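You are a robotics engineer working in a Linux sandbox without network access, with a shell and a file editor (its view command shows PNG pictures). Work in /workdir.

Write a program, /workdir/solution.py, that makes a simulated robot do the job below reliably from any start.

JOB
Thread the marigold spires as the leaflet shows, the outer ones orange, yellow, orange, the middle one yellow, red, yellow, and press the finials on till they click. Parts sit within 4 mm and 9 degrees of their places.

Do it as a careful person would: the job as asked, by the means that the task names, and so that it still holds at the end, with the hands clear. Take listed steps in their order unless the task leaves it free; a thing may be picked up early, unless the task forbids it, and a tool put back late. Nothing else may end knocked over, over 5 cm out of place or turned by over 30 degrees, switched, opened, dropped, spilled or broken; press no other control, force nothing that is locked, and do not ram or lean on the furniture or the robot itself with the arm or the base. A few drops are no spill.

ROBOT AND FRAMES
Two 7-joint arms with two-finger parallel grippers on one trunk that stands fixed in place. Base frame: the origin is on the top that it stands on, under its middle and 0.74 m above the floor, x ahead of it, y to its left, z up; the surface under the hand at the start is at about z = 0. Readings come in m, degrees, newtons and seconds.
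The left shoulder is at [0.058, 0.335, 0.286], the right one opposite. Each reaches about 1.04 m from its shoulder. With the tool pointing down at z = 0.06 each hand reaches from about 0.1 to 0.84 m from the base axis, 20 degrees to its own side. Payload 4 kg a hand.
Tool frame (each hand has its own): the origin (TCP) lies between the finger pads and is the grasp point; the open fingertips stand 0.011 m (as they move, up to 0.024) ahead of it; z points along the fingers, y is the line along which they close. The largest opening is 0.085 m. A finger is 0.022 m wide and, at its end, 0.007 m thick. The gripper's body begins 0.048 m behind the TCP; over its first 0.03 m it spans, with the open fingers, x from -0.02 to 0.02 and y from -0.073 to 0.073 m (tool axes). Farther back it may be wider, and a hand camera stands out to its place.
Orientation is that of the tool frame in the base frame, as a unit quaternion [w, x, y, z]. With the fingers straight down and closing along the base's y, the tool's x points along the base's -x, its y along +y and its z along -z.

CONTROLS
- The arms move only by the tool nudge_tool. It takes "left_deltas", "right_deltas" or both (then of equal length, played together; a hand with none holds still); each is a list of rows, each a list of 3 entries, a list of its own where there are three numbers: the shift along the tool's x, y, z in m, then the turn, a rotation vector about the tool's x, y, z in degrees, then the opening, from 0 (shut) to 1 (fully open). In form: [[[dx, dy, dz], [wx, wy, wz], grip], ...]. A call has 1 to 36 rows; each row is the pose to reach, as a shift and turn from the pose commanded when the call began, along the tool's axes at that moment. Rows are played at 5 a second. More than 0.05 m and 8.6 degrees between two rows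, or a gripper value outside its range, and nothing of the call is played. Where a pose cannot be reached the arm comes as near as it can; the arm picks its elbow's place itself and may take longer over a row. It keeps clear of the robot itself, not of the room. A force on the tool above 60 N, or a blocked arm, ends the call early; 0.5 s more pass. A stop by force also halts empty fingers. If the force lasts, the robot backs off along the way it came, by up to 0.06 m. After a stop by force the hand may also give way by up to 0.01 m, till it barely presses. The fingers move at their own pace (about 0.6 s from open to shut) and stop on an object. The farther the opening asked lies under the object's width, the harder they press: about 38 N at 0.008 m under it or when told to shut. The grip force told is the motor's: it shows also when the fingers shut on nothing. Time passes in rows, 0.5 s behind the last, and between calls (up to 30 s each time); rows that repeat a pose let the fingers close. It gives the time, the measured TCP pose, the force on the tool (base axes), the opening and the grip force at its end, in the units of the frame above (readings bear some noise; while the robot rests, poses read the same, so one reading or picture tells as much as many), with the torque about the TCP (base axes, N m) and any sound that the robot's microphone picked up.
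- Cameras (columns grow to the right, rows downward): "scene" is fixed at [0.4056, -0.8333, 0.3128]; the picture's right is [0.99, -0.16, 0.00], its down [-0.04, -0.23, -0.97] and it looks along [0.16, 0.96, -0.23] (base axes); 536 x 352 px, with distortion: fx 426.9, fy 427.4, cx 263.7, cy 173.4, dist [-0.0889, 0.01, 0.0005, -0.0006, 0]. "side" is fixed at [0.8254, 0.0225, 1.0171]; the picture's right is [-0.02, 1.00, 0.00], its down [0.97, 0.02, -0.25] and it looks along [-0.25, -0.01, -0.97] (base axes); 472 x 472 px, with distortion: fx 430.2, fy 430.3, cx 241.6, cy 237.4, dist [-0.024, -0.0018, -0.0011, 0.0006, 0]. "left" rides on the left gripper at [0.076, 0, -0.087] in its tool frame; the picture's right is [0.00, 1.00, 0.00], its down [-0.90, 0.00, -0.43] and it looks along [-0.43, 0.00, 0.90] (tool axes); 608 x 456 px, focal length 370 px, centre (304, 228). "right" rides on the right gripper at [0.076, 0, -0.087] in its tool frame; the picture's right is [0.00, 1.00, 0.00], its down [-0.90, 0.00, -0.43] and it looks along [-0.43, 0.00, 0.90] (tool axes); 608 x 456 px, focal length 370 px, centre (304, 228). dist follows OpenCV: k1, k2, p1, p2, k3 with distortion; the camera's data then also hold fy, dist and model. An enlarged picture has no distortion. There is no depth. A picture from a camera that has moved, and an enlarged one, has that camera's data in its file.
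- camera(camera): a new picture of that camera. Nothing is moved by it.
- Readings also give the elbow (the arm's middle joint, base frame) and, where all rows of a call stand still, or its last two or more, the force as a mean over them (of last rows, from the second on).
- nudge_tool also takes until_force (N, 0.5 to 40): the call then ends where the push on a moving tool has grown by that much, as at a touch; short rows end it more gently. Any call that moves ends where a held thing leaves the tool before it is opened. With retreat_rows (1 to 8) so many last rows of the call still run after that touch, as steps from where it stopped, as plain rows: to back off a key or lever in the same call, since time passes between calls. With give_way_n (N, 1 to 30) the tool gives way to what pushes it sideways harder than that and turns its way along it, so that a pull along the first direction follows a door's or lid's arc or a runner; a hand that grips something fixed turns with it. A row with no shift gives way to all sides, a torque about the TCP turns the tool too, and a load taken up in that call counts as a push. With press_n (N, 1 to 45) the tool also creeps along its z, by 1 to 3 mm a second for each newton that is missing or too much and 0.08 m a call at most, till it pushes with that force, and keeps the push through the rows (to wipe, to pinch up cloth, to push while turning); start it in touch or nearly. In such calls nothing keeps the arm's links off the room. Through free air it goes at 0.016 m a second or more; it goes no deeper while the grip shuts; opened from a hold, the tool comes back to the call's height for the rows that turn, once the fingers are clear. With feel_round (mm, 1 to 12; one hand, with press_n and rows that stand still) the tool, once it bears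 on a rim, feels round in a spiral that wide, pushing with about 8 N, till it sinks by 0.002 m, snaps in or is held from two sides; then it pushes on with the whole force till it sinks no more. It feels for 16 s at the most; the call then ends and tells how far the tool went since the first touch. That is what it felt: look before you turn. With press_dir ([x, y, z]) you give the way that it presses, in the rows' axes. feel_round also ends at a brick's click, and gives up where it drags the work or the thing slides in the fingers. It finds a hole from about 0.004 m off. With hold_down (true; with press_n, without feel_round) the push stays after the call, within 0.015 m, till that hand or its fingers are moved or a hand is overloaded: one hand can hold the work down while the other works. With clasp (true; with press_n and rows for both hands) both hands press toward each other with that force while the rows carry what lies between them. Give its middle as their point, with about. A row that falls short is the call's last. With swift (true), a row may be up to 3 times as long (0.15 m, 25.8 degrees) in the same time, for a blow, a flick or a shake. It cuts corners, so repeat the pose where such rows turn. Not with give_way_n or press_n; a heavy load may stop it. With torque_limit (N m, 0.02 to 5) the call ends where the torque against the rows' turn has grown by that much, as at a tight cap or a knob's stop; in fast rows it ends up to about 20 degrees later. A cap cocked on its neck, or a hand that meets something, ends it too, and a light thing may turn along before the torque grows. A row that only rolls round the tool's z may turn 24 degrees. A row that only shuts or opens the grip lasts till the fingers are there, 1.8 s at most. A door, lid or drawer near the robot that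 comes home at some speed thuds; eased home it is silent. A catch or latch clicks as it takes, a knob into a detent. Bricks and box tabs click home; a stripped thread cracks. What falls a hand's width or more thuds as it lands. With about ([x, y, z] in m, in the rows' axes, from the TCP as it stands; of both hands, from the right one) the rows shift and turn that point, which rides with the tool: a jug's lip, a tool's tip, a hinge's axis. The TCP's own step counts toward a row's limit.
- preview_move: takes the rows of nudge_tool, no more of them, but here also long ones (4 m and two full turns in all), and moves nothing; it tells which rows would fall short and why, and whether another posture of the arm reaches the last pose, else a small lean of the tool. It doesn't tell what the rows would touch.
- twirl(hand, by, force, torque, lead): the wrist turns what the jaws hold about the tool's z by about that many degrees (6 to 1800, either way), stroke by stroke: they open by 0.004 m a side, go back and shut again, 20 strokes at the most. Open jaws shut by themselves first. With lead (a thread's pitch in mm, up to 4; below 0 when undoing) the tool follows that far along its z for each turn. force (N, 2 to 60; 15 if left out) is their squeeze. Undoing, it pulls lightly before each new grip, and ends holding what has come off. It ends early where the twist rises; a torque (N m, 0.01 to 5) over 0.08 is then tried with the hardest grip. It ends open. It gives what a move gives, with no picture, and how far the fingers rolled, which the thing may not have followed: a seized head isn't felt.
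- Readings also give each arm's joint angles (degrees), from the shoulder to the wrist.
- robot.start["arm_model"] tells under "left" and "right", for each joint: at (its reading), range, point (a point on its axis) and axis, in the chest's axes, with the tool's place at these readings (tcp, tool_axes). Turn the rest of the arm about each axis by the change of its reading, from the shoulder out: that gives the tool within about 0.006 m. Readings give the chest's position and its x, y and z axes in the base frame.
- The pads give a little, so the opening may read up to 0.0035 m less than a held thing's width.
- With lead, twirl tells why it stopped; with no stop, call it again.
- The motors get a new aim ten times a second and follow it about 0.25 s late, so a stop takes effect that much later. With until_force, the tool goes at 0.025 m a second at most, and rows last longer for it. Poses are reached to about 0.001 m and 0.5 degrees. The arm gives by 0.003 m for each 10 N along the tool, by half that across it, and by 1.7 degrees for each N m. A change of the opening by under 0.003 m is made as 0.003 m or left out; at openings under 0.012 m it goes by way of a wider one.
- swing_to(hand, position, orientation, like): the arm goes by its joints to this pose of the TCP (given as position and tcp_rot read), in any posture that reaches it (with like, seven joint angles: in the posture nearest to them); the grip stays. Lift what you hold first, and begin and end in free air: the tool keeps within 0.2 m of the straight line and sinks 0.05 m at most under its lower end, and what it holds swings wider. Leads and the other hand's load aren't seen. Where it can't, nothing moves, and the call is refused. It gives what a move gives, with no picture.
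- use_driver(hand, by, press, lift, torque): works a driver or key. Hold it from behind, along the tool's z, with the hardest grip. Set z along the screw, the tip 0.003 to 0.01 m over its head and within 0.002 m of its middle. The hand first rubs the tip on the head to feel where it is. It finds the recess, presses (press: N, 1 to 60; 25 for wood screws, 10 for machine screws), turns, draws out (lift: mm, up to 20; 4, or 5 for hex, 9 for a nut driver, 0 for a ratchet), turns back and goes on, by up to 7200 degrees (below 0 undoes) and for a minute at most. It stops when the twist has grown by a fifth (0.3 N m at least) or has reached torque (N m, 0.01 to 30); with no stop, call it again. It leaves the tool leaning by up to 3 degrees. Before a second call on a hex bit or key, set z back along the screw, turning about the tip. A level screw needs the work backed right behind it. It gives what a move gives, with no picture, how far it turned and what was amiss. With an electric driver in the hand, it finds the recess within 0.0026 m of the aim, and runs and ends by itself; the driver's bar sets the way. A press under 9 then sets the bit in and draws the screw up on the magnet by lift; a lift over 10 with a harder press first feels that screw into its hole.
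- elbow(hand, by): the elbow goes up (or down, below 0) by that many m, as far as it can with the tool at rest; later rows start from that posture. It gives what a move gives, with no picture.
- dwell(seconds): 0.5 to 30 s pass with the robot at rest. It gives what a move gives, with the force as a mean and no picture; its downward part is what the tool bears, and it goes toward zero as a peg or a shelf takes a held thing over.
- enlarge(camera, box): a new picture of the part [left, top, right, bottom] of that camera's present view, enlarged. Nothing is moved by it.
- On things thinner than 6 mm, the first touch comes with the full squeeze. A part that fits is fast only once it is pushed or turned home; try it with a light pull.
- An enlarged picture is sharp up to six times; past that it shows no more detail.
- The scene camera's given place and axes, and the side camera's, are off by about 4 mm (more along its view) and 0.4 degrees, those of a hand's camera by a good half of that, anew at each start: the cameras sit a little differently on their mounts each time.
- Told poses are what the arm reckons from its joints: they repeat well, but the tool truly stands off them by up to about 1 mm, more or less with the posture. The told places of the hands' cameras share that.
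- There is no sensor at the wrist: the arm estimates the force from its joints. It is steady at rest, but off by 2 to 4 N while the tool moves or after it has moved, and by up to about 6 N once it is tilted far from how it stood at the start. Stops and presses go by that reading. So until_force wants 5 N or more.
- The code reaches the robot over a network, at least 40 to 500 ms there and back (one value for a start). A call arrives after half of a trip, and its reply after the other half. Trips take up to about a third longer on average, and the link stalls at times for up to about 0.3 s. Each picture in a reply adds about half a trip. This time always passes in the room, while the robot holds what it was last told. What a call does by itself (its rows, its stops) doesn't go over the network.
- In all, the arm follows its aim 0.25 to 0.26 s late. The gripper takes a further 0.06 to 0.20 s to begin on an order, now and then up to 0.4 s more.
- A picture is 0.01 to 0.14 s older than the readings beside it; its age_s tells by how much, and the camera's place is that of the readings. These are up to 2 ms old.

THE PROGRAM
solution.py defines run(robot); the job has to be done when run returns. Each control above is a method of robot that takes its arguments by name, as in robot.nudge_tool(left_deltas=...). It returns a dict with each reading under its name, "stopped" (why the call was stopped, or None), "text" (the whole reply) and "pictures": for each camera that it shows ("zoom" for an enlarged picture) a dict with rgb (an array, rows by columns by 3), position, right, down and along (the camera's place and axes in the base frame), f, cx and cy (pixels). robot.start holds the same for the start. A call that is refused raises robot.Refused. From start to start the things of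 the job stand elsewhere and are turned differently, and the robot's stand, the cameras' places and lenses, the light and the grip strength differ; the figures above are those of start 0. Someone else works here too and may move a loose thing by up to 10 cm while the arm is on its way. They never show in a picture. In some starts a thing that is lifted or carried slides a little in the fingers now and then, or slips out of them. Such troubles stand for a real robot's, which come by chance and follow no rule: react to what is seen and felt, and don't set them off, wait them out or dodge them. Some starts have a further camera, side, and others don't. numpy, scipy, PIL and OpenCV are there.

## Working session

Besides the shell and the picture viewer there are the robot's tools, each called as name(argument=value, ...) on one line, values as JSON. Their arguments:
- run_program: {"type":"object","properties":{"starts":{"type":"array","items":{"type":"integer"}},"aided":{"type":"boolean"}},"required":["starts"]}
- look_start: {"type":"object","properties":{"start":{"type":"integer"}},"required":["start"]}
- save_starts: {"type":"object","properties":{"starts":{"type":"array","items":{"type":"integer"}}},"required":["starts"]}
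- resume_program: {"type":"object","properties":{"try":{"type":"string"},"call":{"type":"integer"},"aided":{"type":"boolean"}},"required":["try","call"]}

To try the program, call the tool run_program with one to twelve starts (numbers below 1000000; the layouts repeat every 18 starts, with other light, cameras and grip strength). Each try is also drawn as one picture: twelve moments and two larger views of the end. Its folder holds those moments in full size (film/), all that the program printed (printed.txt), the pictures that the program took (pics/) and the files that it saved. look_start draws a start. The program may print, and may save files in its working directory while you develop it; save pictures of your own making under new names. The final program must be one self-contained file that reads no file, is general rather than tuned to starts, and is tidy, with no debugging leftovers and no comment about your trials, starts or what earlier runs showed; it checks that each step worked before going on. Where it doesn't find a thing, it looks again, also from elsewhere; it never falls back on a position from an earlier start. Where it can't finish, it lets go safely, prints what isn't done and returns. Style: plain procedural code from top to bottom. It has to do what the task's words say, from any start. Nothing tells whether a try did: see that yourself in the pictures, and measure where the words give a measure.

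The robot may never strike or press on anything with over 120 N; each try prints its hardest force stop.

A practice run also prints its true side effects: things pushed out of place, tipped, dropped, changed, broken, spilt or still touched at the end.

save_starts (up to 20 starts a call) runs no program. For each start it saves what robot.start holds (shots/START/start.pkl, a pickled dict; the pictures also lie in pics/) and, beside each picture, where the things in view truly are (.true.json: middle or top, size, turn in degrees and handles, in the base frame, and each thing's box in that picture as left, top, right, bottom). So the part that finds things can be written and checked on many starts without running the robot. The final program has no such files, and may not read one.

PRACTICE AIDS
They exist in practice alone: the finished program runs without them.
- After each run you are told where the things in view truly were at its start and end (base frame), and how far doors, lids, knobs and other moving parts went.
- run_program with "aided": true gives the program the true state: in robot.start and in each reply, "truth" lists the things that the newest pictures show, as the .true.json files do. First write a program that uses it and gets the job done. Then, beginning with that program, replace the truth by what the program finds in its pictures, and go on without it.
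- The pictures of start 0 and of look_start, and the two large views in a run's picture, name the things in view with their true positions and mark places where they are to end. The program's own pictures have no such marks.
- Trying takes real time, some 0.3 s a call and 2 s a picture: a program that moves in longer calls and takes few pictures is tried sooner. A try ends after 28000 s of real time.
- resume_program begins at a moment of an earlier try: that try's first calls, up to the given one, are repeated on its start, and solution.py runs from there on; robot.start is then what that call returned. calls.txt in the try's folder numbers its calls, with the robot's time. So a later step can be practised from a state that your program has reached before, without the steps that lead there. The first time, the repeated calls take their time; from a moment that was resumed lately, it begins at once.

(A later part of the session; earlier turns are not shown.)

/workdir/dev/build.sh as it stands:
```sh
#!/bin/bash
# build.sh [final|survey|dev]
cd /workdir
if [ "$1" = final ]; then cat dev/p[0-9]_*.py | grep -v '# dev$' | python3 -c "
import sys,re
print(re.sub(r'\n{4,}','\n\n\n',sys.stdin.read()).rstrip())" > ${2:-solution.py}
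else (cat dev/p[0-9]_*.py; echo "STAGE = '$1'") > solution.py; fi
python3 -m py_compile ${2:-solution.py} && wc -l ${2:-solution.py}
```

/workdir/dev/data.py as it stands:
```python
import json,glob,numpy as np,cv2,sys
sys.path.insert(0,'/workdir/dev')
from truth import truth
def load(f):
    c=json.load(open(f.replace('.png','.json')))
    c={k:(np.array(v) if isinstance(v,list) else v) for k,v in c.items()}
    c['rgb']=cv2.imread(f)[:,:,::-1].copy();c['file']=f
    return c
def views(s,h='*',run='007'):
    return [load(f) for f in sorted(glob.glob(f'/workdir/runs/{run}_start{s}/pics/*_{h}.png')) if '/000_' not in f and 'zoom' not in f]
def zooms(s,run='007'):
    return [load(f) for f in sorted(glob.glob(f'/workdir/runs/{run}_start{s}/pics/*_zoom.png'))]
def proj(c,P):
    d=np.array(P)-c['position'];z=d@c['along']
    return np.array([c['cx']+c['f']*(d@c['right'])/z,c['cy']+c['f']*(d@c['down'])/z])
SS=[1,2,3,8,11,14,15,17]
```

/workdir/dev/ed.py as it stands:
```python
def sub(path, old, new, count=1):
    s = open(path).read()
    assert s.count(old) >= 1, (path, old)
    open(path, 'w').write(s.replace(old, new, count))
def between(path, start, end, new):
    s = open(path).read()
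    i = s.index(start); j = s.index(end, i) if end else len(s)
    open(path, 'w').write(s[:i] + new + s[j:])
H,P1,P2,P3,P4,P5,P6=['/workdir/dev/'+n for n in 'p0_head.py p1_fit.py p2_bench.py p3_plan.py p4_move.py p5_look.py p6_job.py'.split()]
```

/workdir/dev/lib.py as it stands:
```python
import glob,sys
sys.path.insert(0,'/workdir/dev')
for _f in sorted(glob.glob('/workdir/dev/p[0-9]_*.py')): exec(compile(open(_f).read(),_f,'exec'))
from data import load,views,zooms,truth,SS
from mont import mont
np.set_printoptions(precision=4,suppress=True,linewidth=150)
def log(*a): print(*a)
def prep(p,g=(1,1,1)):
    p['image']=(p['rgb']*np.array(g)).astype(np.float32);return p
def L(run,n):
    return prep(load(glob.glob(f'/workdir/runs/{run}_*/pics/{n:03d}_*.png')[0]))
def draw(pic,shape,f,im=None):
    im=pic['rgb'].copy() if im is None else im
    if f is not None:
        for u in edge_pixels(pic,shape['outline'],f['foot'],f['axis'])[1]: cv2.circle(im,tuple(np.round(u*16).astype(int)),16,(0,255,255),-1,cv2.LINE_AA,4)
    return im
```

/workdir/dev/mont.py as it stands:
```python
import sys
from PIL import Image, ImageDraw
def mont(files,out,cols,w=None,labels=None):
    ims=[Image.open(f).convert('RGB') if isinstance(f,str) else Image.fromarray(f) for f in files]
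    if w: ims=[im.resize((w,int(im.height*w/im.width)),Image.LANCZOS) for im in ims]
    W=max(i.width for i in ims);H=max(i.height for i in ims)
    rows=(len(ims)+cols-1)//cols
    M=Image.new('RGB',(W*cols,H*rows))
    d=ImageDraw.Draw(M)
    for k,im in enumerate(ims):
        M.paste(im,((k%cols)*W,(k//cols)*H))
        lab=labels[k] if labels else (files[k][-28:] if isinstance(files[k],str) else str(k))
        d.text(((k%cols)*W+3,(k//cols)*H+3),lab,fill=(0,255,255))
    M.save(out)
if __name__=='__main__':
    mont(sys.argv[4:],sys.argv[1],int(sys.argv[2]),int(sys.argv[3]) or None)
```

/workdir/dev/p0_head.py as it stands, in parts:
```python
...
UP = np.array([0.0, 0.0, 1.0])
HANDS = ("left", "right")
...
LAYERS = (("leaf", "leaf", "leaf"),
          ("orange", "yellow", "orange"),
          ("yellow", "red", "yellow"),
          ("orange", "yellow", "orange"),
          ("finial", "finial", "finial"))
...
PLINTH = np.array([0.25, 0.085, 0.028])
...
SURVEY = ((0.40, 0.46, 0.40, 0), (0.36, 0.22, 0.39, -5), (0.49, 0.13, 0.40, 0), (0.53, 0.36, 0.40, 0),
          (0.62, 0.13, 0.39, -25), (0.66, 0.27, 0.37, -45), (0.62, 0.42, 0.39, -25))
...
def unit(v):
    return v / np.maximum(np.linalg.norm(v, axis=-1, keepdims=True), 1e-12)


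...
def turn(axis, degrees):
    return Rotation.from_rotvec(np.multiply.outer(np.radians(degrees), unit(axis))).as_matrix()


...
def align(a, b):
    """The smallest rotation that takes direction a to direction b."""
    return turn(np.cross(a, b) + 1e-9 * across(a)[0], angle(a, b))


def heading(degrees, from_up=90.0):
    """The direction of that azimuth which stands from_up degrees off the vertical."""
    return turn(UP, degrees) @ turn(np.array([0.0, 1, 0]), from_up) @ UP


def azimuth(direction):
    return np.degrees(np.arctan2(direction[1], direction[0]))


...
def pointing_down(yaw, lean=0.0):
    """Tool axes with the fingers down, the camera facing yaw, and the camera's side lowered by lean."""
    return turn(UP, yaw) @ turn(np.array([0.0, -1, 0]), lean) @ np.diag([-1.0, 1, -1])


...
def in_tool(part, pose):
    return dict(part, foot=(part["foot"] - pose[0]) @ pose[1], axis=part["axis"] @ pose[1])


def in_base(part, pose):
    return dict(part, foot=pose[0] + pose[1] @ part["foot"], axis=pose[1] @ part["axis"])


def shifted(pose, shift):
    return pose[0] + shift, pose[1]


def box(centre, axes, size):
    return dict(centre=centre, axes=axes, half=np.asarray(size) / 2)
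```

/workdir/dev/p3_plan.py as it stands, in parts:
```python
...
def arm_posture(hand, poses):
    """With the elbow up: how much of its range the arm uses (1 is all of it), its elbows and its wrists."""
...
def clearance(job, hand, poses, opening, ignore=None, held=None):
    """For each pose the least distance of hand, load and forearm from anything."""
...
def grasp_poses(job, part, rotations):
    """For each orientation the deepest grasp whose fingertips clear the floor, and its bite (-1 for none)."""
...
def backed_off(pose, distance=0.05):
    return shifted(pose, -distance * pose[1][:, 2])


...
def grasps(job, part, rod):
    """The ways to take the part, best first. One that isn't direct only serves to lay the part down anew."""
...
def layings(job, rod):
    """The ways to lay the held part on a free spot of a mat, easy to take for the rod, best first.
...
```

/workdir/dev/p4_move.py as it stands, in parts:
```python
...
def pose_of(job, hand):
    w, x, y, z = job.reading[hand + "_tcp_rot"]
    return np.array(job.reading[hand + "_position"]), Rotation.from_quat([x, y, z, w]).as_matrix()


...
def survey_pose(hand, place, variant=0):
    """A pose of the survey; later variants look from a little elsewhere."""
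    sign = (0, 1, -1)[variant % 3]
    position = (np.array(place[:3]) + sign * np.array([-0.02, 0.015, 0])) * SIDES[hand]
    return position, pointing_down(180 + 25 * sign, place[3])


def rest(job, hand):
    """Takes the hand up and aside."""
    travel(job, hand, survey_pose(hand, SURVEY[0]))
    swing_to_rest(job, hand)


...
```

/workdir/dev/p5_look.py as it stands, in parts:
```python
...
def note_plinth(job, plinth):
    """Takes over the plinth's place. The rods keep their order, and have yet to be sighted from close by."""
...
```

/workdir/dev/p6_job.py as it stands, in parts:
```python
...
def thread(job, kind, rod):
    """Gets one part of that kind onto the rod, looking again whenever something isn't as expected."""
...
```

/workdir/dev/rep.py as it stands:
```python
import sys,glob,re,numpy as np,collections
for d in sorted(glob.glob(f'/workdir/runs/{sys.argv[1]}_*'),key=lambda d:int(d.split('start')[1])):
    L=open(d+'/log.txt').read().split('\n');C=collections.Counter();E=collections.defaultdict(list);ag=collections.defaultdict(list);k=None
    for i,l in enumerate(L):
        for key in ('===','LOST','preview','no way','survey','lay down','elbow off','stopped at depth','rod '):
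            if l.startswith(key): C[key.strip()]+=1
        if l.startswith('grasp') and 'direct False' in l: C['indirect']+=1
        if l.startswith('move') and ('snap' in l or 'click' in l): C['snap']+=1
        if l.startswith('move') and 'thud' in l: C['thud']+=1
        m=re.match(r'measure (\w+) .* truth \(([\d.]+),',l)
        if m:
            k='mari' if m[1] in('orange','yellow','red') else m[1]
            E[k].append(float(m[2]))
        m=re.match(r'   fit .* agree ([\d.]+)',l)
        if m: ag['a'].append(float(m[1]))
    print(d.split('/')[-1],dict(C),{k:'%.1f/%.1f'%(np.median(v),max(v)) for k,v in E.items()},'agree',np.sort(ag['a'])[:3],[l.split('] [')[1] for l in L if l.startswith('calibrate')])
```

```bash
cd /workdir/dev; cat > t7.py <<'EOF'
from lib import *
import lib,pickle,time,copy
J=pickle.load(open('/workdir/dev/jobs.pkl','rb'))
def mk(s):
    job=SimpleNamespace(**copy.deepcopy(J[s]));job.reading={}
    for h in HANDS: setpose(job,h,survey_pose(h,SURVEY[0]))
    return job
def setpose(job,h,p):
    x,y,z,w=Rotation.from_matrix(p[1]).as_quat();job.reading[h+'_position']=p[0];job.reading[h+'_tcp_rot']=[w,x,y,z]
if __name__=='__main__':
    job=mk(1);note_plinth(job,box(np.array([.4802,-.1212,.014]),turn(UP,66),PLINTH));job.hand='right'
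    job.parts=[p for p in job.parts if p['kind']=='finial' and np.linalg.norm(p['foot'][:2]-[.6075,-.345])>.02]
    for r in job.rods: r['parts']=['leaf','orange','yellow','orange']
    part=dict(kind='finial',foot=np.array([0.592, -0.3481, 0.0219]),axis=unit(np.array([0.8707, 0.1255, -0.4755])),measured=True);job.parts.append(part)
    t=time.time();G=grasps(job,part,job.rods[0]);print(time.time()-t)
    for g in G[:12]: print(round(g['cost'],2),g['hand'],g['slant'],g['direct'],g['pose'][1][:,2])
    for slant in (60,72,84,96,108,120,132):
        R=align(UP,part['axis'])@pointing_down(azimuth(part['axis'])+np.arange(0,360,7.5),slant);R=R[(R[:,2,2]<-.6)&(abs(R[:,2,1])<.2)]
        if not len(R): continue
        poses,b=grasp_poses(job,part,R);print(slant,b,[ (clearance(job,'right',[p,backed_off(p)],.42,part).round(3),arm_posture('right',[p,backed_off(p),shifted(p,.04*UP)])[0].round(2)) for p in poses])
    g=G[0];job.held=in_tool(part,g['pose']);job.parts.pop();t=time.time();Ls=layings(job,job.rods[0]);print(len(Ls),time.time()-t)
EOF
python3 t7.py
```

```text
0.07522082328796387
21.43 right -96 False [-0.3771 -0.0543 -0.9246]
21.71 right -96 False [-0.3545 -0.1823 -0.9171]
22.61 right -108 False [-0.1785 -0.0257 -0.9836]
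23.18 right -108 False [-0.157  -0.1481 -0.9764]
24.61 right -144 False [ 0.4278  0.0617 -0.9018]
25.84 right -108 False [-0.1924  0.0977 -0.9764]
26.59 right -144 False [ 0.4192  0.1379 -0.8974]
27.58 right 144 False [ 0.4278  0.0617 -0.9018]
28.67 right -144 False [ 0.4155  0.2136 -0.8842]
29.59 right 144 False [ 0.4192  0.1379 -0.8974]
31.67 right 144 False [ 0.4155  0.2136 -0.8842]
72 [0.0075 0.0045 0.0045] [(array([0.003, 0.025]), array([1.24, 1.39, 1.24])), (array([-0.004,  0.018]), array([1.27, 1.42, 1.27])), (array([0.012, 0.034]), array([1.23, 1.38, 1.23]))]
84 [0.0045 0.004  0.002 ] [(array([0.003, 0.026]), array([1.06, 1.15, 1.09])), (array([-0.005,  0.018]), array([1.1 , 1.18, 1.13])), (array([0.014, 0.035]), array([1.06, 1.13, 1.06]))]
96 [0.0055 0.004  0.002 ] [(array([0.005, 0.026]), array([1.06, 1.06, 1.06])), (array([-0.002,  0.02 ]), array([1.05, 1.05, 1.05])), (array([0.015, 0.035]), array([1.08, 1.08, 1.08]))]
108 [0.0035 0.001  0.001 ] [(array([0.009, 0.028]), array([1.06, 1.06, 1.06])), (array([0.003, 0.022]), array([1.03, 1.03, 1.04])), (array([0.018, 0.036]), array([1.09, 1.08, 1.08]))]
120 [-1. -1. -1.] [(array([0.009, 0.028]), array([1.04, 1.05, 1.05])), (array([0.004, 0.023]), array([1.01, 1.01, 1.01])), (array([0.015, 0.034]), array([1.09, 1.09, 1.08]))]
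132 [-1. -1. -1.] [(array([0.013, 0.031]), array([1.  , 1.01, 1.01])), (array([0.01 , 0.027]), array([0.93, 0.95, 0.95])), (array([0.018, 0.036]), array([1.1 , 1.09, 1.08]))]
layings [(-2.6, [0.483, 0.113, 0.021], [-0.86, 0.5, 0.05]), (-2.6, [0.398, 0.187, 0.021], [-0.86, 0.5, 0.05]), (-2.5, [0.404, 0.107, 0.021], [-0.86, 0.5, 0.05])]
56 6.944081544876099
```

```bash
cd /workdir/dev; cat > t8.py <<'EOF'
# dry run of the planning on all layouts with a mock robot
from t7 import *
import sys,collections
C=collections.Counter();rng=np.random.default_rng(int(sys.argv[1]))
def mlog(*a):
    if a[0] in('no way','layings'): C[a[0]]+=1
    if a[0]=='calibrate': C['cal%d'%a[2]]+=1
    if a[0]=='grasp': C['slant%d'%a[3]]+=1
lib.log=mlog
def move(job,ways,**g):
    for h,p in ways.items():
        if p:
            C['rows']+=len(p)
            if g.get('until_force')==15: C['guard_m']+=round(float(np.linalg.norm(np.diff([pose_of(job,h)[0]]+[q[0] for q in p],axis=0),axis=1).sum()),2)
            setpose(job,h,p[-1])
    return True
lib.move=move;lib.raise_elbow=lambda *a:None
lib.swing_to_rest=lambda job,h:setpose(job,h,survey_pose(h,SURVEY[0]))
def sight_rod(job,h,rod):
    p,R=pose_of(job,h);A=R@np.array([[0,1,0],[-.9,0,-.43],[-.43,0,.9]]).T;e=p+R@[.076,0,-.087]
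    return dict(position=e,axes=A),unit(rod['tip']-e)
lib.sight_rod=sight_rod
def measure(job,h,part,known):
    if part['kind']=='finial' and not known and not part.get('measured'):
        ax=job.laid if part.get('score')==2 else heading(rng.uniform(0,360),87);return dict(part,measured=True,axis=ax,foot=part['foot']+.011*UP-ax*.021)
    return dict(part,measured=True)
lib.measure=measure;lib.still_holding=lambda job:job.held is not None;lib.sits_on=lambda *a:True
lib.press=lambda job,f:setattr(job,'heard','snap')
olg=lib.let_go
def let_go(job):
    job.laid=in_base(job.held,pose_of(job,job.hand))['axis'];olg(job)
lib.let_go=let_go
def survey(job): C['survey']+=1;rest(job,job.hand)
lib.survey=survey
for s in map(int,sys.argv[2:]) if sys.argv[2:] else range(18):
    C.clear();job=mk(s);job.robot=SimpleNamespace(preview_move=lambda **k:dict(text='every row is in reach'));job.camera_error={};job.troubles=[];job.heard='';t=time.time()
    try:
        for layer in LAYERS:
            for kind,rod in zip(layer,job.rods): thread(job,kind,rod)
    except Stuck as e: print('STUCK',e)
    print(s,'%.0fs'%(time.time()-t),len(job.troubles),{k:round(v,2) for k,v in sorted(C.items())},flush=True)
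EOF
python3 t8.py 0
```

```text
0 4s 0 {'cal8': 2, 'guard_m': 2.07, 'rows': 1611, 'slant0': 8, 'slant12': 3, 'slant24': 1, 'slant60': 1, 'slant72': 1, 'slant84': 1}
1 4s 0 {'cal8': 2, 'guard_m': 1.99, 'rows': 1522, 'slant0': 12, 'slant60': 1, 'slant72': 2}
2 5s 0 {'cal8': 2, 'guard_m': 1.93, 'rows': 1486, 'slant0': 9, 'slant12': 3, 'slant48': 1, 'slant60': 1, 'slant72': 1}
3 4s 0 {'cal8': 2, 'guard_m': 1.94, 'rows': 1520, 'slant0': 9, 'slant12': 2, 'slant24': 1, 'slant48': 3}
4 5s 0 {'cal8': 2, 'guard_m': 2.06, 'rows': 1804, 'slant-24': 1, 'slant0': 7, 'slant12': 4, 'slant48': 1, 'slant60': 2}
5 4s 0 {'cal8': 2, 'guard_m': 1.59, 'rows': 1645, 'slant0': 7, 'slant12': 4, 'slant24': 1, 'slant48': 3}
6 5s 0 {'cal8': 2, 'guard_m': 2.13, 'rows': 1650, 'slant0': 8, 'slant12': 3, 'slant24': 1, 'slant60': 1, 'slant72': 1, 'slant84': 1}
7 4s 0 {'cal8': 2, 'guard_m': 1.86, 'rows': 1609, 'slant0': 8, 'slant12': 3, 'slant24': 1, 'slant48': 2, 'slant60': 1}
8 9s 0 {'cal8': 2, 'guard_m': 2.08, 'layings': 1, 'rows': 1587, 'slant-96': 1, 'slant0': 12, 'slant48': 2, 'slant60': 1}
9 5s 0 {'cal8': 1, 'guard_m': 1.69, 'rows': 1616, 'slant0': 7, 'slant12': 4, 'slant24': 1, 'slant48': 1, 'slant60': 1, 'slant84': 1}
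10 4s 0 {'cal8': 2, 'guard_m': 2.38, 'rows': 1664, 'slant0': 7, 'slant12': 4, 'slant24': 1, 'slant48': 1, 'slant60': 2}
11 11s 0 {'cal8': 2, 'guard_m': 2.27, 'layings': 1, 'rows': 1668, 'slant-108': 1, 'slant0': 9, 'slant12': 2, 'slant24': 1, 'slant48': 2, 'slant60': 1}
12 4s 0 {'cal8': 2, 'guard_m': 1.92, 'rows': 1659, 'slant-12': 2, 'slant0': 5, 'slant12': 3, 'slant24': 2, 'slant48': 1, 'slant60': 1, 'slant72': 1}
13 5s 0 {'cal8': 2, 'guard_m': 1.84, 'rows': 1686, 'slant0': 7, 'slant12': 4, 'slant24': 1, 'slant48': 1, 'slant60': 1, 'slant72': 1}
14 6s 0 {'cal8': 2, 'guard_m': 1.65, 'layings': 1, 'rows': 1652, 'slant-12': 2, 'slant-24': 1, 'slant-48': 1, 'slant0': 6, 'slant12': 3, 'slant36': 1, 'slant48': 2}
15 4s 0 {'cal8': 2, 'guard_m': 2.0, 'rows': 1536, 'slant0': 12, 'slant48': 1, 'slant60': 2}
16 4s 0 {'cal8': 2, 'guard_m': 1.68, 'rows': 1477, 'slant0': 9, 'slant12': 2, 'slant24': 1, 'slant48': 3}
17 4s 0 {'cal8': 2, 'guard_m': 2.13, 'rows': 1767, 'slant0': 8, 'slant12': 3, 'slant24': 1, 'slant48': 2, 'slant60': 1}
```

```bash
cd /workdir; dev/build.sh dev
```

```text
1333 solution.py
```

run_program(starts=[1,14,23,24,25,26], aided=true)

```text
start 1: the program ran to its end; ended at 970 s after 796 calls; force stops 0; side effects: none; picture: runs/014_start1/film.png
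truly, at the start (base frame, m): teak plinth middle [0.437, -0.096, 0.075], turned 70.0 degrees; leaf ring middle [0.354, -0.444, 0.015], turned -156.0 degrees; leaf ring middle [0.368, -0.284, 0.016], turned -80.0 degrees; leaf ring middle [0.578, -0.282, 0.016], turned -166.0 degrees; orange silk marigold middle [0.564, 0.121, 0.024], turned -176.0 degrees; yellow silk marigold middle [0.552, 0.28, 0.024], turned -136.0 degrees; orange silk marigold middle [0.558, 0.2, 0.024], turned -96.0 degrees; yellow silk marigold middle [0.472, 0.274, 0.024], turned -56.0 degrees; red silk marigold middle [0.379, 0.285, 0.024], turned -75.0 degrees; yellow silk marigold middle [0.405, 0.108, 0.024], turned 24.0 degrees; orange silk marigold middle [0.485, 0.114, 0.024], turned 64.0 degrees; yellow silk marigold middle [0.399, 0.188, 0.024], turned 104.0 degrees; orange silk marigold middle [0.478, 0.194, 0.024], turned 144.0 degrees; brass finial middle [0.611, -0.49, 0.012], turned 17.0 degrees; brass finial middle [0.642, -0.416, 0.01], turned 163.0 degrees; brass finial middle [0.612, -0.345, 0.011], turned -21.0 degrees
truly, at the end (base frame, m): teak plinth middle [0.437, -0.097, 0.075], turned 70.0 degrees; leaf ring middle [0.466, -0.016, 0.036], turned -151.0 degrees; leaf ring middle [0.437, -0.097, 0.036], turned -86.0 degrees; leaf ring middle [0.408, -0.177, 0.036], turned 164.0 degrees; orange silk marigold middle [0.467, -0.016, 0.124], turned -141.0 degrees; yellow silk marigold middle [0.437, -0.097, 0.06], turned -143.0 degrees; orange silk marigold middle [0.408, -0.176, 0.06], turned -101.0 degrees; yellow silk marigold middle [0.466, -0.017, 0.092], turned -28.0 degrees; red silk marigold middle [0.437, -0.097, 0.092], turned -91.0 degrees; yellow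 silk marigold middle [0.436, -0.097, 0.124], turned -5.0 degrees; orange silk marigold middle [0.465, -0.017, 0.06], turned 102.0 degrees; yellow silk marigold middle [0.407, -0.177, 0.092], turned 102.0 degrees; orange silk marigold middle [0.408, -0.176, 0.124], turned 179.0 degrees; brass finial middle [0.408, -0.176, 0.162], turned 14.0 degrees; brass finial middle [0.459, -0.067, 0.039], turned 64.0 degrees; brass finial middle [0.483, 0.113, 0.018], turned 45.0 degrees
Stopped: no place to lay down a part (finial)
Not done on rod 2: finial
Not done on rod 3: finial
end t=970 surveys 2 troubles 1

start 14: the program ran to its end; ended at 1121 s after 934 calls; force stops 0; side effects: none; picture: runs/014_start14/film.png
truly, at the start (base frame, m): teak plinth middle [0.544, 0.149, 0.075], turned 112.0 degrees; leaf ring middle [0.95, 0.149, 0.016], turned -12.0 degrees; leaf ring middle [0.898, 0.248, 0.016], turned 137.0 degrees; leaf ring middle [0.735, 0.233, 0.016], turned 59.0 degrees; orange silk marigold middle [0.354, 0.283, 0.024], turned -97.0 degrees; yellow silk marigold middle [0.195, 0.302, 0.024], turned -57.0 degrees; orange silk marigold middle [0.274, 0.293, 0.024], turned -17.0 degrees; yellow silk marigold middle [0.185, 0.223, 0.024], turned 23.0 degrees; red silk marigold middle [0.155, 0.147, 0.024], turned -2.0 degrees; yellow silk marigold middle [0.334, 0.124, 0.024], turned 103.0 degrees; orange silk marigold middle [0.344, 0.204, 0.024], turned 143.0 degrees; yellow silk marigold middle [0.255, 0.134, 0.024], turned -177.0 degrees; orange silk marigold middle [0.265, 0.213, 0.024], turned -137.0 degrees; brass finial middle [0.945, 0.348, 0.019], turned 39.0 degrees; brass finial middle [0.826, 0.39, 0.01], turned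 -68.0 degrees; brass finial middle [0.767, 0.405, 0.01], turned -69.0 degrees
truly, at the end (base frame, m): teak plinth middle [0.544, 0.149, 0.075], turned 112.0 degrees; leaf ring middle [0.512, 0.228, 0.036], turned 67.0 degrees; leaf ring middle [0.543, 0.15, 0.036], turned 41.0 degrees; leaf ring middle [0.576, 0.071, 0.036], turned 50.0 degrees; orange silk marigold middle [0.354, 0.283, 0.024], turned -97.0 degrees; yellow silk marigold middle [0.195, 0.302, 0.024], turned -57.0 degrees; orange silk marigold middle [0.274, 0.293, 0.024], turned -17.0 degrees; yellow silk marigold middle [0.184, 0.231, 0.024], turned -93.0 degrees; red silk marigold middle [0.155, 0.147, 0.024], turned -2.0 degrees; yellow silk marigold middle [0.334, 0.124, 0.024], turned 103.0 degrees; orange silk marigold middle [0.344, 0.204, 0.024], turned 143.0 degrees; yellow silk marigold middle [0.255, 0.134, 0.024], turned -177.0 degrees; orange silk marigold middle [0.575, 0.071, 0.06], turned 156.0 degrees; brass finial middle [0.947, 0.346, 0.018], turned -28.0 degrees; brass finial middle [0.826, 0.39, 0.01], turned -68.0 degrees; brass finial middle [0.767, 0.405, 0.01], turned -69.0 degrees
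Stopped: no part (yellow) could be got onto its rod
Not done on rod 1: yellow, orange, finial
Not done on rod 2: yellow, red, yellow, finial
Not done on rod 3: orange, yellow, orange, finial
end t=1121 surveys 1 troubles 0

start 23: the program ran to its end; ended at 724 s after 501 calls; force stops 0; side effects: none; picture: runs/014_start23/film.png
truly, at the start (base frame, m): teak plinth middle [0.503, 0.013, 0.075], turned 122.0 degrees; leaf ring middle [0.478, -0.277, 0.008], turned 142.0 degrees; leaf ring middle [0.314, -0.288, 0.016], turned 70.0 degrees; leaf ring middle [0.195, -0.187, 0.016], turned 163.0 degrees; orange silk marigold middle [0.755, 0.093, 0.024], turned 147.0 degrees; yellow silk marigold middle [0.842, 0.227, 0.024], turned -173.0 degrees; orange silk marigold middle [0.798, 0.16, 0.024], turned -133.0 degrees; yellow silk marigold middle [0.775, 0.27, 0.024], turned -93.0 degrees; red silk marigold middle [0.726, 0.342, 0.024], turned 78.0 degrees; yellow silk marigold middle [0.621, 0.18, 0.024], turned -13.0 degrees; orange silk marigold middle [0.688, 0.136, 0.024], turned 27.0 degrees; yellow silk marigold middle [0.664, 0.247, 0.024], turned 67.0 degrees; orange silk marigold middle [0.731, 0.203, 0.024], turned 107.0 degrees; brass finial middle [0.371, -0.299, 0.019], turned 148.0 degrees; brass finial middle [0.349, -0.203, 0.019], turned 178.0 degrees; brass finial middle [0.395, -0.132, 0.019], turned -22.0 degrees
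truly, at the end (base frame, m): teak plinth middle [0.504, 0.012, 0.075], turned 122.0 degrees; leaf ring middle [0.458, 0.084, 0.036], turned 149.0 degrees; leaf ring middle [0.548, -0.061, 0.036], turned 0.0 degrees; leaf ring middle [0.504, 0.011, 0.036], turned 160.0 degrees; orange silk marigold middle [0.549, -0.06, 0.124], turned 130.0 degrees; yellow silk marigold middle [0.547, -0.06, 0.092], turned 136.0 degrees; orange silk marigold middle [0.458, 0.085, 0.124], turned 155.0 degrees; yellow silk marigold middle [0.503, 0.011, 0.124], turned -159.0 degrees; red silk marigold middle [0.504, 0.012, 0.092], turned 70.0 degrees; yellow silk marigold middle [0.503, 0.012, 0.06], turned -25.0 degrees; orange silk marigold middle [0.547, -0.06, 0.06], turned -10.0 degrees; yellow silk marigold middle [0.458, 0.085, 0.092], turned 62.0 degrees; orange silk marigold middle [0.459, 0.085, 0.06], turned 112.0 degrees; brass finial middle [0.504, 0.012, 0.162], turned 160.0 degrees; brass finial middle [0.548, -0.06, 0.162], turned -64.0 degrees; brass finial middle [0.394, -0.134, 0.018], turned -98.0 degrees
Stopped: it found no way there; nothing moved
Not done on rod 3: finial
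end t=724 surveys 1 troubles 0

start 24: the program ran to its end; ended at 864 s after 658 calls; force stops 0; side effects: none; picture: runs/014_start24/film.png
truly, at the start (base frame, m): teak plinth middle [0.499, 0.069, 0.075], turned -124.0 degrees; leaf ring middle [0.188, -0.171, 0.014], turned 19.0 degrees; leaf ring middle [0.305, -0.202, 0.016], turned 97.0 degrees; leaf ring middle [0.404, -0.321, 0.013], turned -29.0 degrees; orange silk marigold middle [0.746, 0.118, 0.024], turned 131.0 degrees; yellow silk marigold middle [0.867, 0.222, 0.024], turned 171.0 degrees; orange silk marigold middle [0.807, 0.17, 0.024], turned -149.0 degrees; yellow silk marigold middle [0.815, 0.283, 0.024], turned -109.0 degrees; red silk marigold middle [0.736, 0.372, 0.024], turned 102.0 degrees; yellow silk marigold middle [0.642, 0.24, 0.024], turned -29.0 degrees; orange silk marigold middle [0.694, 0.179, 0.024], turned 11.0 degrees; yellow silk marigold middle [0.703, 0.292, 0.024], turned 51.0 degrees; orange silk marigold middle [0.755, 0.231, 0.024], turned 91.0 degrees; brass finial middle [0.249, -0.135, 0.018], turned 1.0 degrees; brass finial middle [0.346, -0.141, 0.018], turned -151.0 degrees; brass finial middle [0.536, -0.238, 0.011], turned 125.0 degrees
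truly, at the end (base frame, m): teak plinth middle [0.499, 0.069, 0.075], turned -124.0 degrees; leaf ring middle [0.546, 0.139, 0.036], turned -11.0 degrees; leaf ring middle [0.5, 0.069, 0.036], turned 96.0 degrees; leaf ring middle [0.452, -0.002, 0.036], turned -56.0 degrees; orange silk marigold middle [0.709, 0.196, 0.024], turned 134.0 degrees; yellow silk marigold middle [0.867, 0.222, 0.024], turned 171.0 degrees; orange silk marigold middle [0.807, 0.17, 0.024], turned -149.0 degrees; yellow silk marigold middle [0.815, 0.283, 0.024], turned -109.0 degrees; red silk marigold middle [0.736, 0.372, 0.024], turned 102.0 degrees; yellow silk marigold middle [0.642, 0.24, 0.024], turned -29.0 degrees; orange silk marigold middle [0.451, -0.001, 0.06], turned 8.0 degrees; yellow silk marigold middle [0.499, 0.07, 0.06], turned 46.0 degrees; orange silk marigold middle [0.755, 0.231, 0.024], turned 91.0 degrees; brass finial middle [0.249, -0.136, 0.018], turned 1.0 degrees; brass finial middle [0.345, -0.142, 0.018], turned -151.0 degrees; brass finial middle [0.536, -0.238, 0.011], turned 125.0 degrees
Stopped: no part (orange) could be got onto its rod
Not done on rod 1: yellow, orange, finial
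Not done on rod 2: red, yellow, finial
Not done on rod 3: orange, yellow, orange, finial
end t=864 surveys 13 troubles 12

start 25: the program ran to its end; ended at 834 s after 482 calls; force stops 0; side effects: none; picture: runs/014_start25/film.png
truly, at the start (base frame, m): teak plinth middle [0.45, 0.033, 0.075], turned 141.0 degrees; leaf ring middle [0.31, -0.214, 0.016], turned -85.0 degrees; leaf ring middle [0.243, -0.13, 0.013], turned 64.0 degrees; leaf ring middle [0.439, -0.223, 0.016], turned 25.0 degrees; orange silk marigold middle [0.744, 0.101, 0.024], turned 145.0 degrees; yellow silk marigold middle [0.848, 0.224, 0.024], turned -172.0 degrees; orange silk marigold middle [0.79, 0.167, 0.024], turned -135.0 degrees; yellow silk marigold middle [0.771, 0.278, 0.024], turned -95.0 degrees; red silk marigold middle [0.705, 0.324, 0.024], turned -55.0 degrees; yellow silk marigold middle [0.613, 0.193, 0.024], turned -15.0 degrees; orange silk marigold middle [0.679, 0.147, 0.024], turned 25.0 degrees; yellow silk marigold middle [0.659, 0.259, 0.024], turned 65.0 degrees; orange silk marigold middle [0.725, 0.213, 0.024], turned 105.0 degrees; brass finial middle [0.387, -0.327, 0.018], turned 77.0 degrees; brass finial middle [0.422, -0.302, 0.018], turned -29.0 degrees; brass finial middle [0.473, -0.108, 0.01], turned -100.0 degrees
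truly, at the end (base frame, m): teak plinth middle [0.45, 0.033, 0.075], turned 141.0 degrees; leaf ring middle [0.45, 0.033, 0.036], turned -85.0 degrees; leaf ring middle [0.385, 0.087, 0.036], turned 63.0 degrees; leaf ring middle [0.516, -0.021, 0.036], turned 21.0 degrees; orange silk marigold middle [0.384, 0.086, 0.124], turned 119.0 degrees; yellow silk marigold middle [0.515, -0.021, 0.092], turned 150.0 degrees; orange silk marigold middle [0.517, -0.021, 0.06], turned -133.0 degrees; yellow silk marigold middle [0.449, 0.032, 0.124], turned -126.0 degrees; red silk marigold middle [0.45, 0.033, 0.092], turned -73.0 degrees; yellow silk marigold middle [0.384, 0.085, 0.092], turned -23.0 degrees; orange silk marigold middle [0.384, 0.085, 0.06], turned 33.0 degrees; yellow silk marigold middle [0.449, 0.033, 0.06], turned 64.0 degrees; orange silk marigold middle [0.516, -0.02, 0.124], turned 100.0 degrees; brass finial middle [0.45, 0.033, 0.162], turned 176.0 degrees; brass finial middle [0.516, -0.021, 0.162], turned -122.0 degrees; brass finial middle [0.384, 0.086, 0.162], turned 14.0 degrees
end t=834 surveys 1 troubles 0

start 26: the program ran to its end; ended at 873 s after 748 calls; force stops 0; side effects: none; picture: runs/014_start26/film.png
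truly, at the start (base frame, m): teak plinth middle [0.499, 0.008, 0.075], turned 83.0 degrees; leaf ring middle [0.718, -0.257, 0.015], turned 65.0 degrees; leaf ring middle [0.464, -0.308, 0.013], turned 91.0 degrees; leaf ring middle [0.543, -0.268, 0.016], turned 10.0 degrees; orange silk marigold middle [0.664, 0.229, 0.024], turned -171.0 degrees; yellow silk marigold middle [0.64, 0.387, 0.024], turned -131.0 degrees; orange silk marigold middle [0.652, 0.308, 0.024], turned -91.0 degrees; yellow silk marigold middle [0.561, 0.375, 0.024], turned -51.0 degrees; red silk marigold middle [0.459, 0.371, 0.024], turned -10.0 degrees; yellow silk marigold middle [0.506, 0.204, 0.024], turned 29.0 degrees; orange silk marigold middle [0.585, 0.216, 0.024], turned 69.0 degrees; yellow silk marigold middle [0.494, 0.283, 0.024], turned 109.0 degrees; orange silk marigold middle [0.573, 0.295, 0.024], turned 149.0 degrees; brass finial middle [0.641, -0.404, 0.018], turned 12.0 degrees; brass finial middle [0.653, -0.352, 0.018], turned 135.0 degrees; brass finial middle [0.702, -0.134, 0.01], turned -109.0 degrees
truly, at the end (base frame, m): teak plinth middle [0.499, 0.008, 0.075], turned 83.0 degrees; leaf ring middle [0.5, 0.008, 0.036], turned 113.0 degrees; leaf ring middle [0.51, 0.093, 0.036], turned 100.0 degrees; leaf ring middle [0.488, -0.076, 0.036], turned 37.0 degrees; orange silk marigold middle [0.489, -0.077, 0.124], turned -168.0 degrees; yellow silk marigold middle [0.498, 0.009, 0.124], turned 175.0 degrees; orange silk marigold middle [0.489, -0.076, 0.06], turned -98.0 degrees; yellow silk marigold middle [0.5, 0.009, 0.06], turned -61.0 degrees; red silk marigold middle [0.5, 0.008, 0.092], turned -25.0 degrees; yellow silk marigold middle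 [0.489, -0.077, 0.092], turned 23.0 degrees; orange silk marigold middle [0.51, 0.093, 0.124], turned 60.0 degrees; yellow silk marigold middle [0.509, 0.092, 0.092], turned 107.0 degrees; orange silk marigold middle [0.51, 0.093, 0.06], turned 149.0 degrees; brass finial middle [0.488, -0.076, 0.162], turned 105.0 degrees; brass finial middle [0.653, -0.351, 0.018], turned 137.0 degrees; brass finial middle [0.702, -0.134, 0.01], turned -109.0 degrees
Stopped: no place to lay down a part (finial)
Not done on rod 2: finial
Not done on rod 3: finial
end t=873 surveys 2 troubles 1
```

```bash
cd /workdir; cat dev/ev.sh; python3 dev/rep.py 014; dev/ev.sh 014_start1 200 | tail -70
```

```text
#!/bin/bash
# key events of a run folder, leaving out parts that went smoothly
python3 - "$@" <<'PY'
import sys,re
L=open(f'/workdir/runs/{sys.argv[1]}/log.txt').read().split('\n');w=int(sys.argv[2]) if len(sys.argv)>2 else 150
blocks=[[]]
for i,l in enumerate(L):
    if l.startswith('==='): blocks.append([])
    if l.startswith(('===','LOST','no way','survey','lay down','grasp','rod ','plinth','stopped','note')) or 'thud' in l or 'fall short' in l and l.startswith('move'): blocks[-1].append((i+1,l))
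for b in blocks[1:]:
    ks=[l.split()[0] for _,l in b]
    if [k for k in ks if k!='stopped']==['===','grasp','rod'] and 'direct True' in b[1][1]: continue
    for i,l in b: print(i,l[:w])
PY
014_start1 {'survey': 2, '===': 17, 'elbow off': 56, 'rod': 15, 'indirect': 2, 'preview': 224, 'no way': 55, 'snap': 1, 'thud': 1} {'finial': '1.2/1.4', 'leaf': '1.4/1.8', 'mari': '0.9/2.6'} agree [0.61 0.64 0.7 ] ['0.2626, 0.2071, -3.2924] miss 0.5298', '1.4634, -0.4643, -0.9546] miss 0.1199', '-0.0073, 0.0449, -0.0052] miss 1.7216']
014_start14 {'survey': 1, '===': 17, 'elbow off': 41, 'rod': 65, 'indirect': 1, 'preview': 147, 'no way': 63} {'leaf': '0.7/1.4', 'mari': '9.2/11.7'} agree [0.72 0.75 0.83] ['2.7864, -0.6325, -1.8355] miss 0.1119', '2.581, 0.4606, -5.5671] miss 1.4712']
014_start23 {'survey': 1, '===': 15, 'elbow off': 14, 'rod': 17, 'stopped at depth': 2, 'preview': 23, 'no way': 5, 'snap': 2} {'finial': '1.7/5.3', 'leaf': '1.2/2.5', 'mari': '1.4/2.9'} agree [0.56 0.7  0.7 ] ['1.1554, -2.5584, -0.8881] miss 0.1498', '0.3939, -0.6848, 7.2463] miss 0.1094']
014_start24 {'survey': 13, '===': 17, 'elbow off': 24, 'rod': 5} {'leaf': '0.8/1.6', 'finial': '0.8/1.3', 'mari': '1.1/2.8'} agree [0.31 0.77 0.8 ] ['-0.0836, 0.3139, -2.7768] miss 0.0472', '0.8899, -1.8401, 1.9595] miss 0.0752', '-0.0346, 0.0459, -0.0041] miss 2.9325', '-0.0622, 0.0731, -0.0071] miss 5.1805', '-0.05, 0.061, -0.0071] miss 4.2951', '-0.0602, 0.0801, -0.0088] miss 5.1542', '-0.0656, 0.0767, -0.0063] miss 5.3528', '-0.0766, 0.1003, -0.009] miss 6.6815', '-0.0435, 0.0539, -0.0077] miss 3.7098', '-0.0626, 0.0763, -0.0095] miss 5.2526', '-0.0593, 0.0722, -0.0081] miss 4.9319', '-0.0342, 0.042, -0.0052] miss 3.0298', '-0.0668, 0.081, -0.008] miss 5.716']
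014_start25 {'survey': 1, '===': 15, 'elbow off': 14, 'rod': 15, 'snap': 3, 'preview': 3} {'finial': '1.0/4.7', 'leaf': '1.1/1.3', 'mari': '1.3/4.9'} agree [0.41 0.57 0.6 ] ['0.9164, -0.5914, -6.004] miss 0.1321', '-0.5853, -1.4981, -1.9651] miss 0.2546']
014_start26 {'survey': 2, '===': 16, 'elbow off': 41, 'rod': 16, 'preview': 218, 'no way': 54, 'snap': 1} {'leaf': '1.1/2.0', 'mari': '1.2/3.4', 'finial': '1.3/1.7'} agree [0.   0.63 0.7 ] ['-2.054, -0.748, -1.7092] miss 0.0945', '0.0037, 0.0055, 0.0009] miss 0.289', '0.7467, 0.1803, 0.221] miss 0.2657']
422 rod [0.4078, -0.1761, 0.15] moved [0.2862, -0.0418, 0.0] miss 3.4128
431 rod [0.4076, -0.1761, 0.15] moved [-0.0128, 0.0028, 0.0] miss 0.3035
516 ===  finial rod [0.4076, -0.1761, 0.15] from [0.6075, -0.485, 0.008]
528 grasp right slant -108 direct False cost 22.3316 z [-0.2033, -0.0453, -0.9781] x [0.9151, -0.364, -0.1733]
542 ===  finial rod [0.4076, -0.1761, 0.15] from [0.4847, 0.1131, 0.008]
552 no way right [0.4488, 0.1341, 0.0742]
557 no way right [0.4418, 0.1387, 0.0647]
562 no way right [0.4785, 0.1148, 0.0838]
567 no way right [0.4356, 0.1356, 0.0671]
572 no way right [0.4724, 0.1291, 0.0855]
577 no way right [0.4832, 0.1223, 0.0857]
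586 grasp left slant 72 direct True cost 11.676 z [0.1461, -0.2434, -0.9588] x [0.8319, -0.4942, 0.2522]
602 rod [0.4068, -0.1762, 0.15] moved [-0.7029, -0.1452, 0.0] miss 0.8681
620 ===  finial rod [0.4369, -0.0964, 0.15] from [0.5929, -0.348, 0.0199]
631 grasp right slant -96 direct False cost 19.8326 z [-0.3755, -0.0548, -0.9252] x [0.9155, 0.1335, -0.3794]
644 ===  finial rod [0.4369, -0.0964, 0.15] from [0.4833, 0.113, 0.008]
654 no way right [0.4475, 0.1346, 0.074]
659 no way right [0.4401, 0.1393, 0.0648]
682 plinth 0.83 [0.4405, -0.0941, 0.0] 70
686 survey [('finial', [0.64, -0.418], 0.71), ('finial', [0.485, 0.112], 0.77)]
687 ===  finial rod [0.4405, -0.0941, 0.15] from [0.64, -0.4175, 0.008]
709 grasp right slant 48 direct True cost 2.6693 z [-0.1722, -0.5992, -0.7819] x [-0.216, -0.7515, 0.6234]
722 no way right [0.4316, -0.066, 0.1991]
727 no way right [0.438, -0.0656, 0.1991]
732 no way right [0.4443, -0.0666, 0.1991]
737 no way right [0.4502, -0.0689, 0.1991]
749 no way right [0.4316, -0.066, 0.1991]
756 no way right [0.438, -0.0656, 0.1991]
763 no way right [0.4443, -0.0666, 0.1991]
770 no way right [0.4255, -0.0676, 0.1991]
777 no way right [0.4502, -0.0689, 0.1991]
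784 no way right [0.4556, -0.0724, 0.1991]
791 no way right [0.4316, -0.066, 0.1991]
798 no way right [0.438, -0.0656, 0.1991]
805 no way right [0.4443, -0.0666, 0.1991]
812 no way right [0.4255, -0.0676, 0.1991]
819 no way right [0.4502, -0.0689, 0.1991]
826 no way right [0.4556, -0.0724, 0.1991]
833 no way right [0.4316, -0.066, 0.1991]
840 no way right [0.438, -0.0656, 0.1991]
847 no way right [0.4443, -0.0666, 0.1991]
854 no way right [0.4255, -0.0676, 0.1991]
861 no way right [0.4502, -0.0689, 0.1991]
868 no way right [0.4556, -0.0724, 0.1991]
875 no way right [0.4316, -0.066, 0.1991]
882 no way right [0.438, -0.0656, 0.1991]
889 no way right [0.4443, -0.0666, 0.1991]
896 no way right [0.4255, -0.0676, 0.1991]
903 no way right [0.4502, -0.0689, 0.1991]
910 no way right [0.4556, -0.0724, 0.1991]
918 no way right [0.559, 0.2124, 0.0777]
931 no way right [0.5483, 0.2219, 0.0777]
938 no way right [0.3916, 0.1893, 0.0777]
945 no way right [0.55, 0.2169, 0.0777]
952 no way right [0.4703, 0.1897, 0.0777]
959 no way right [0.4714, 0.1948, 0.0777]
966 no way right [0.3971, 0.1095, 0.0777]
974 no way right [0.5483, 0.2219, 0.0777]
981 no way right [0.3916, 0.1893, 0.0777]
988 no way right [0.55, 0.2169, 0.0777]
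995 no way right [0.4703, 0.1897, 0.0777]
1002 no way right [0.4714, 0.1948, 0.0777]
1009 no way right [0.3971, 0.1095, 0.0777]
1017 no way right [0.5483, 0.2219, 0.0777]
1024 no way right [0.3916, 0.1893, 0.0777]
1031 no way right [0.55, 0.2169, 0.0777]
1038 no way right [0.4703, 0.1897, 0.0777]
1045 no way right [0.4714, 0.1948, 0.0777]
1052 no way right [0.3971, 0.1095, 0.0777]
1054 move right 4 [0.4301, -0.0431, 0.2598] err [-0.2, 0.1, 0.2] 0.4 F [1.6, -0.3, 0.1] 0.036 0.1 [175, -45, 92, 97, 60, 86, -102] ['heard: thud', 'hardest press of base, trunk or arm so far: 47 N'] t=957
```

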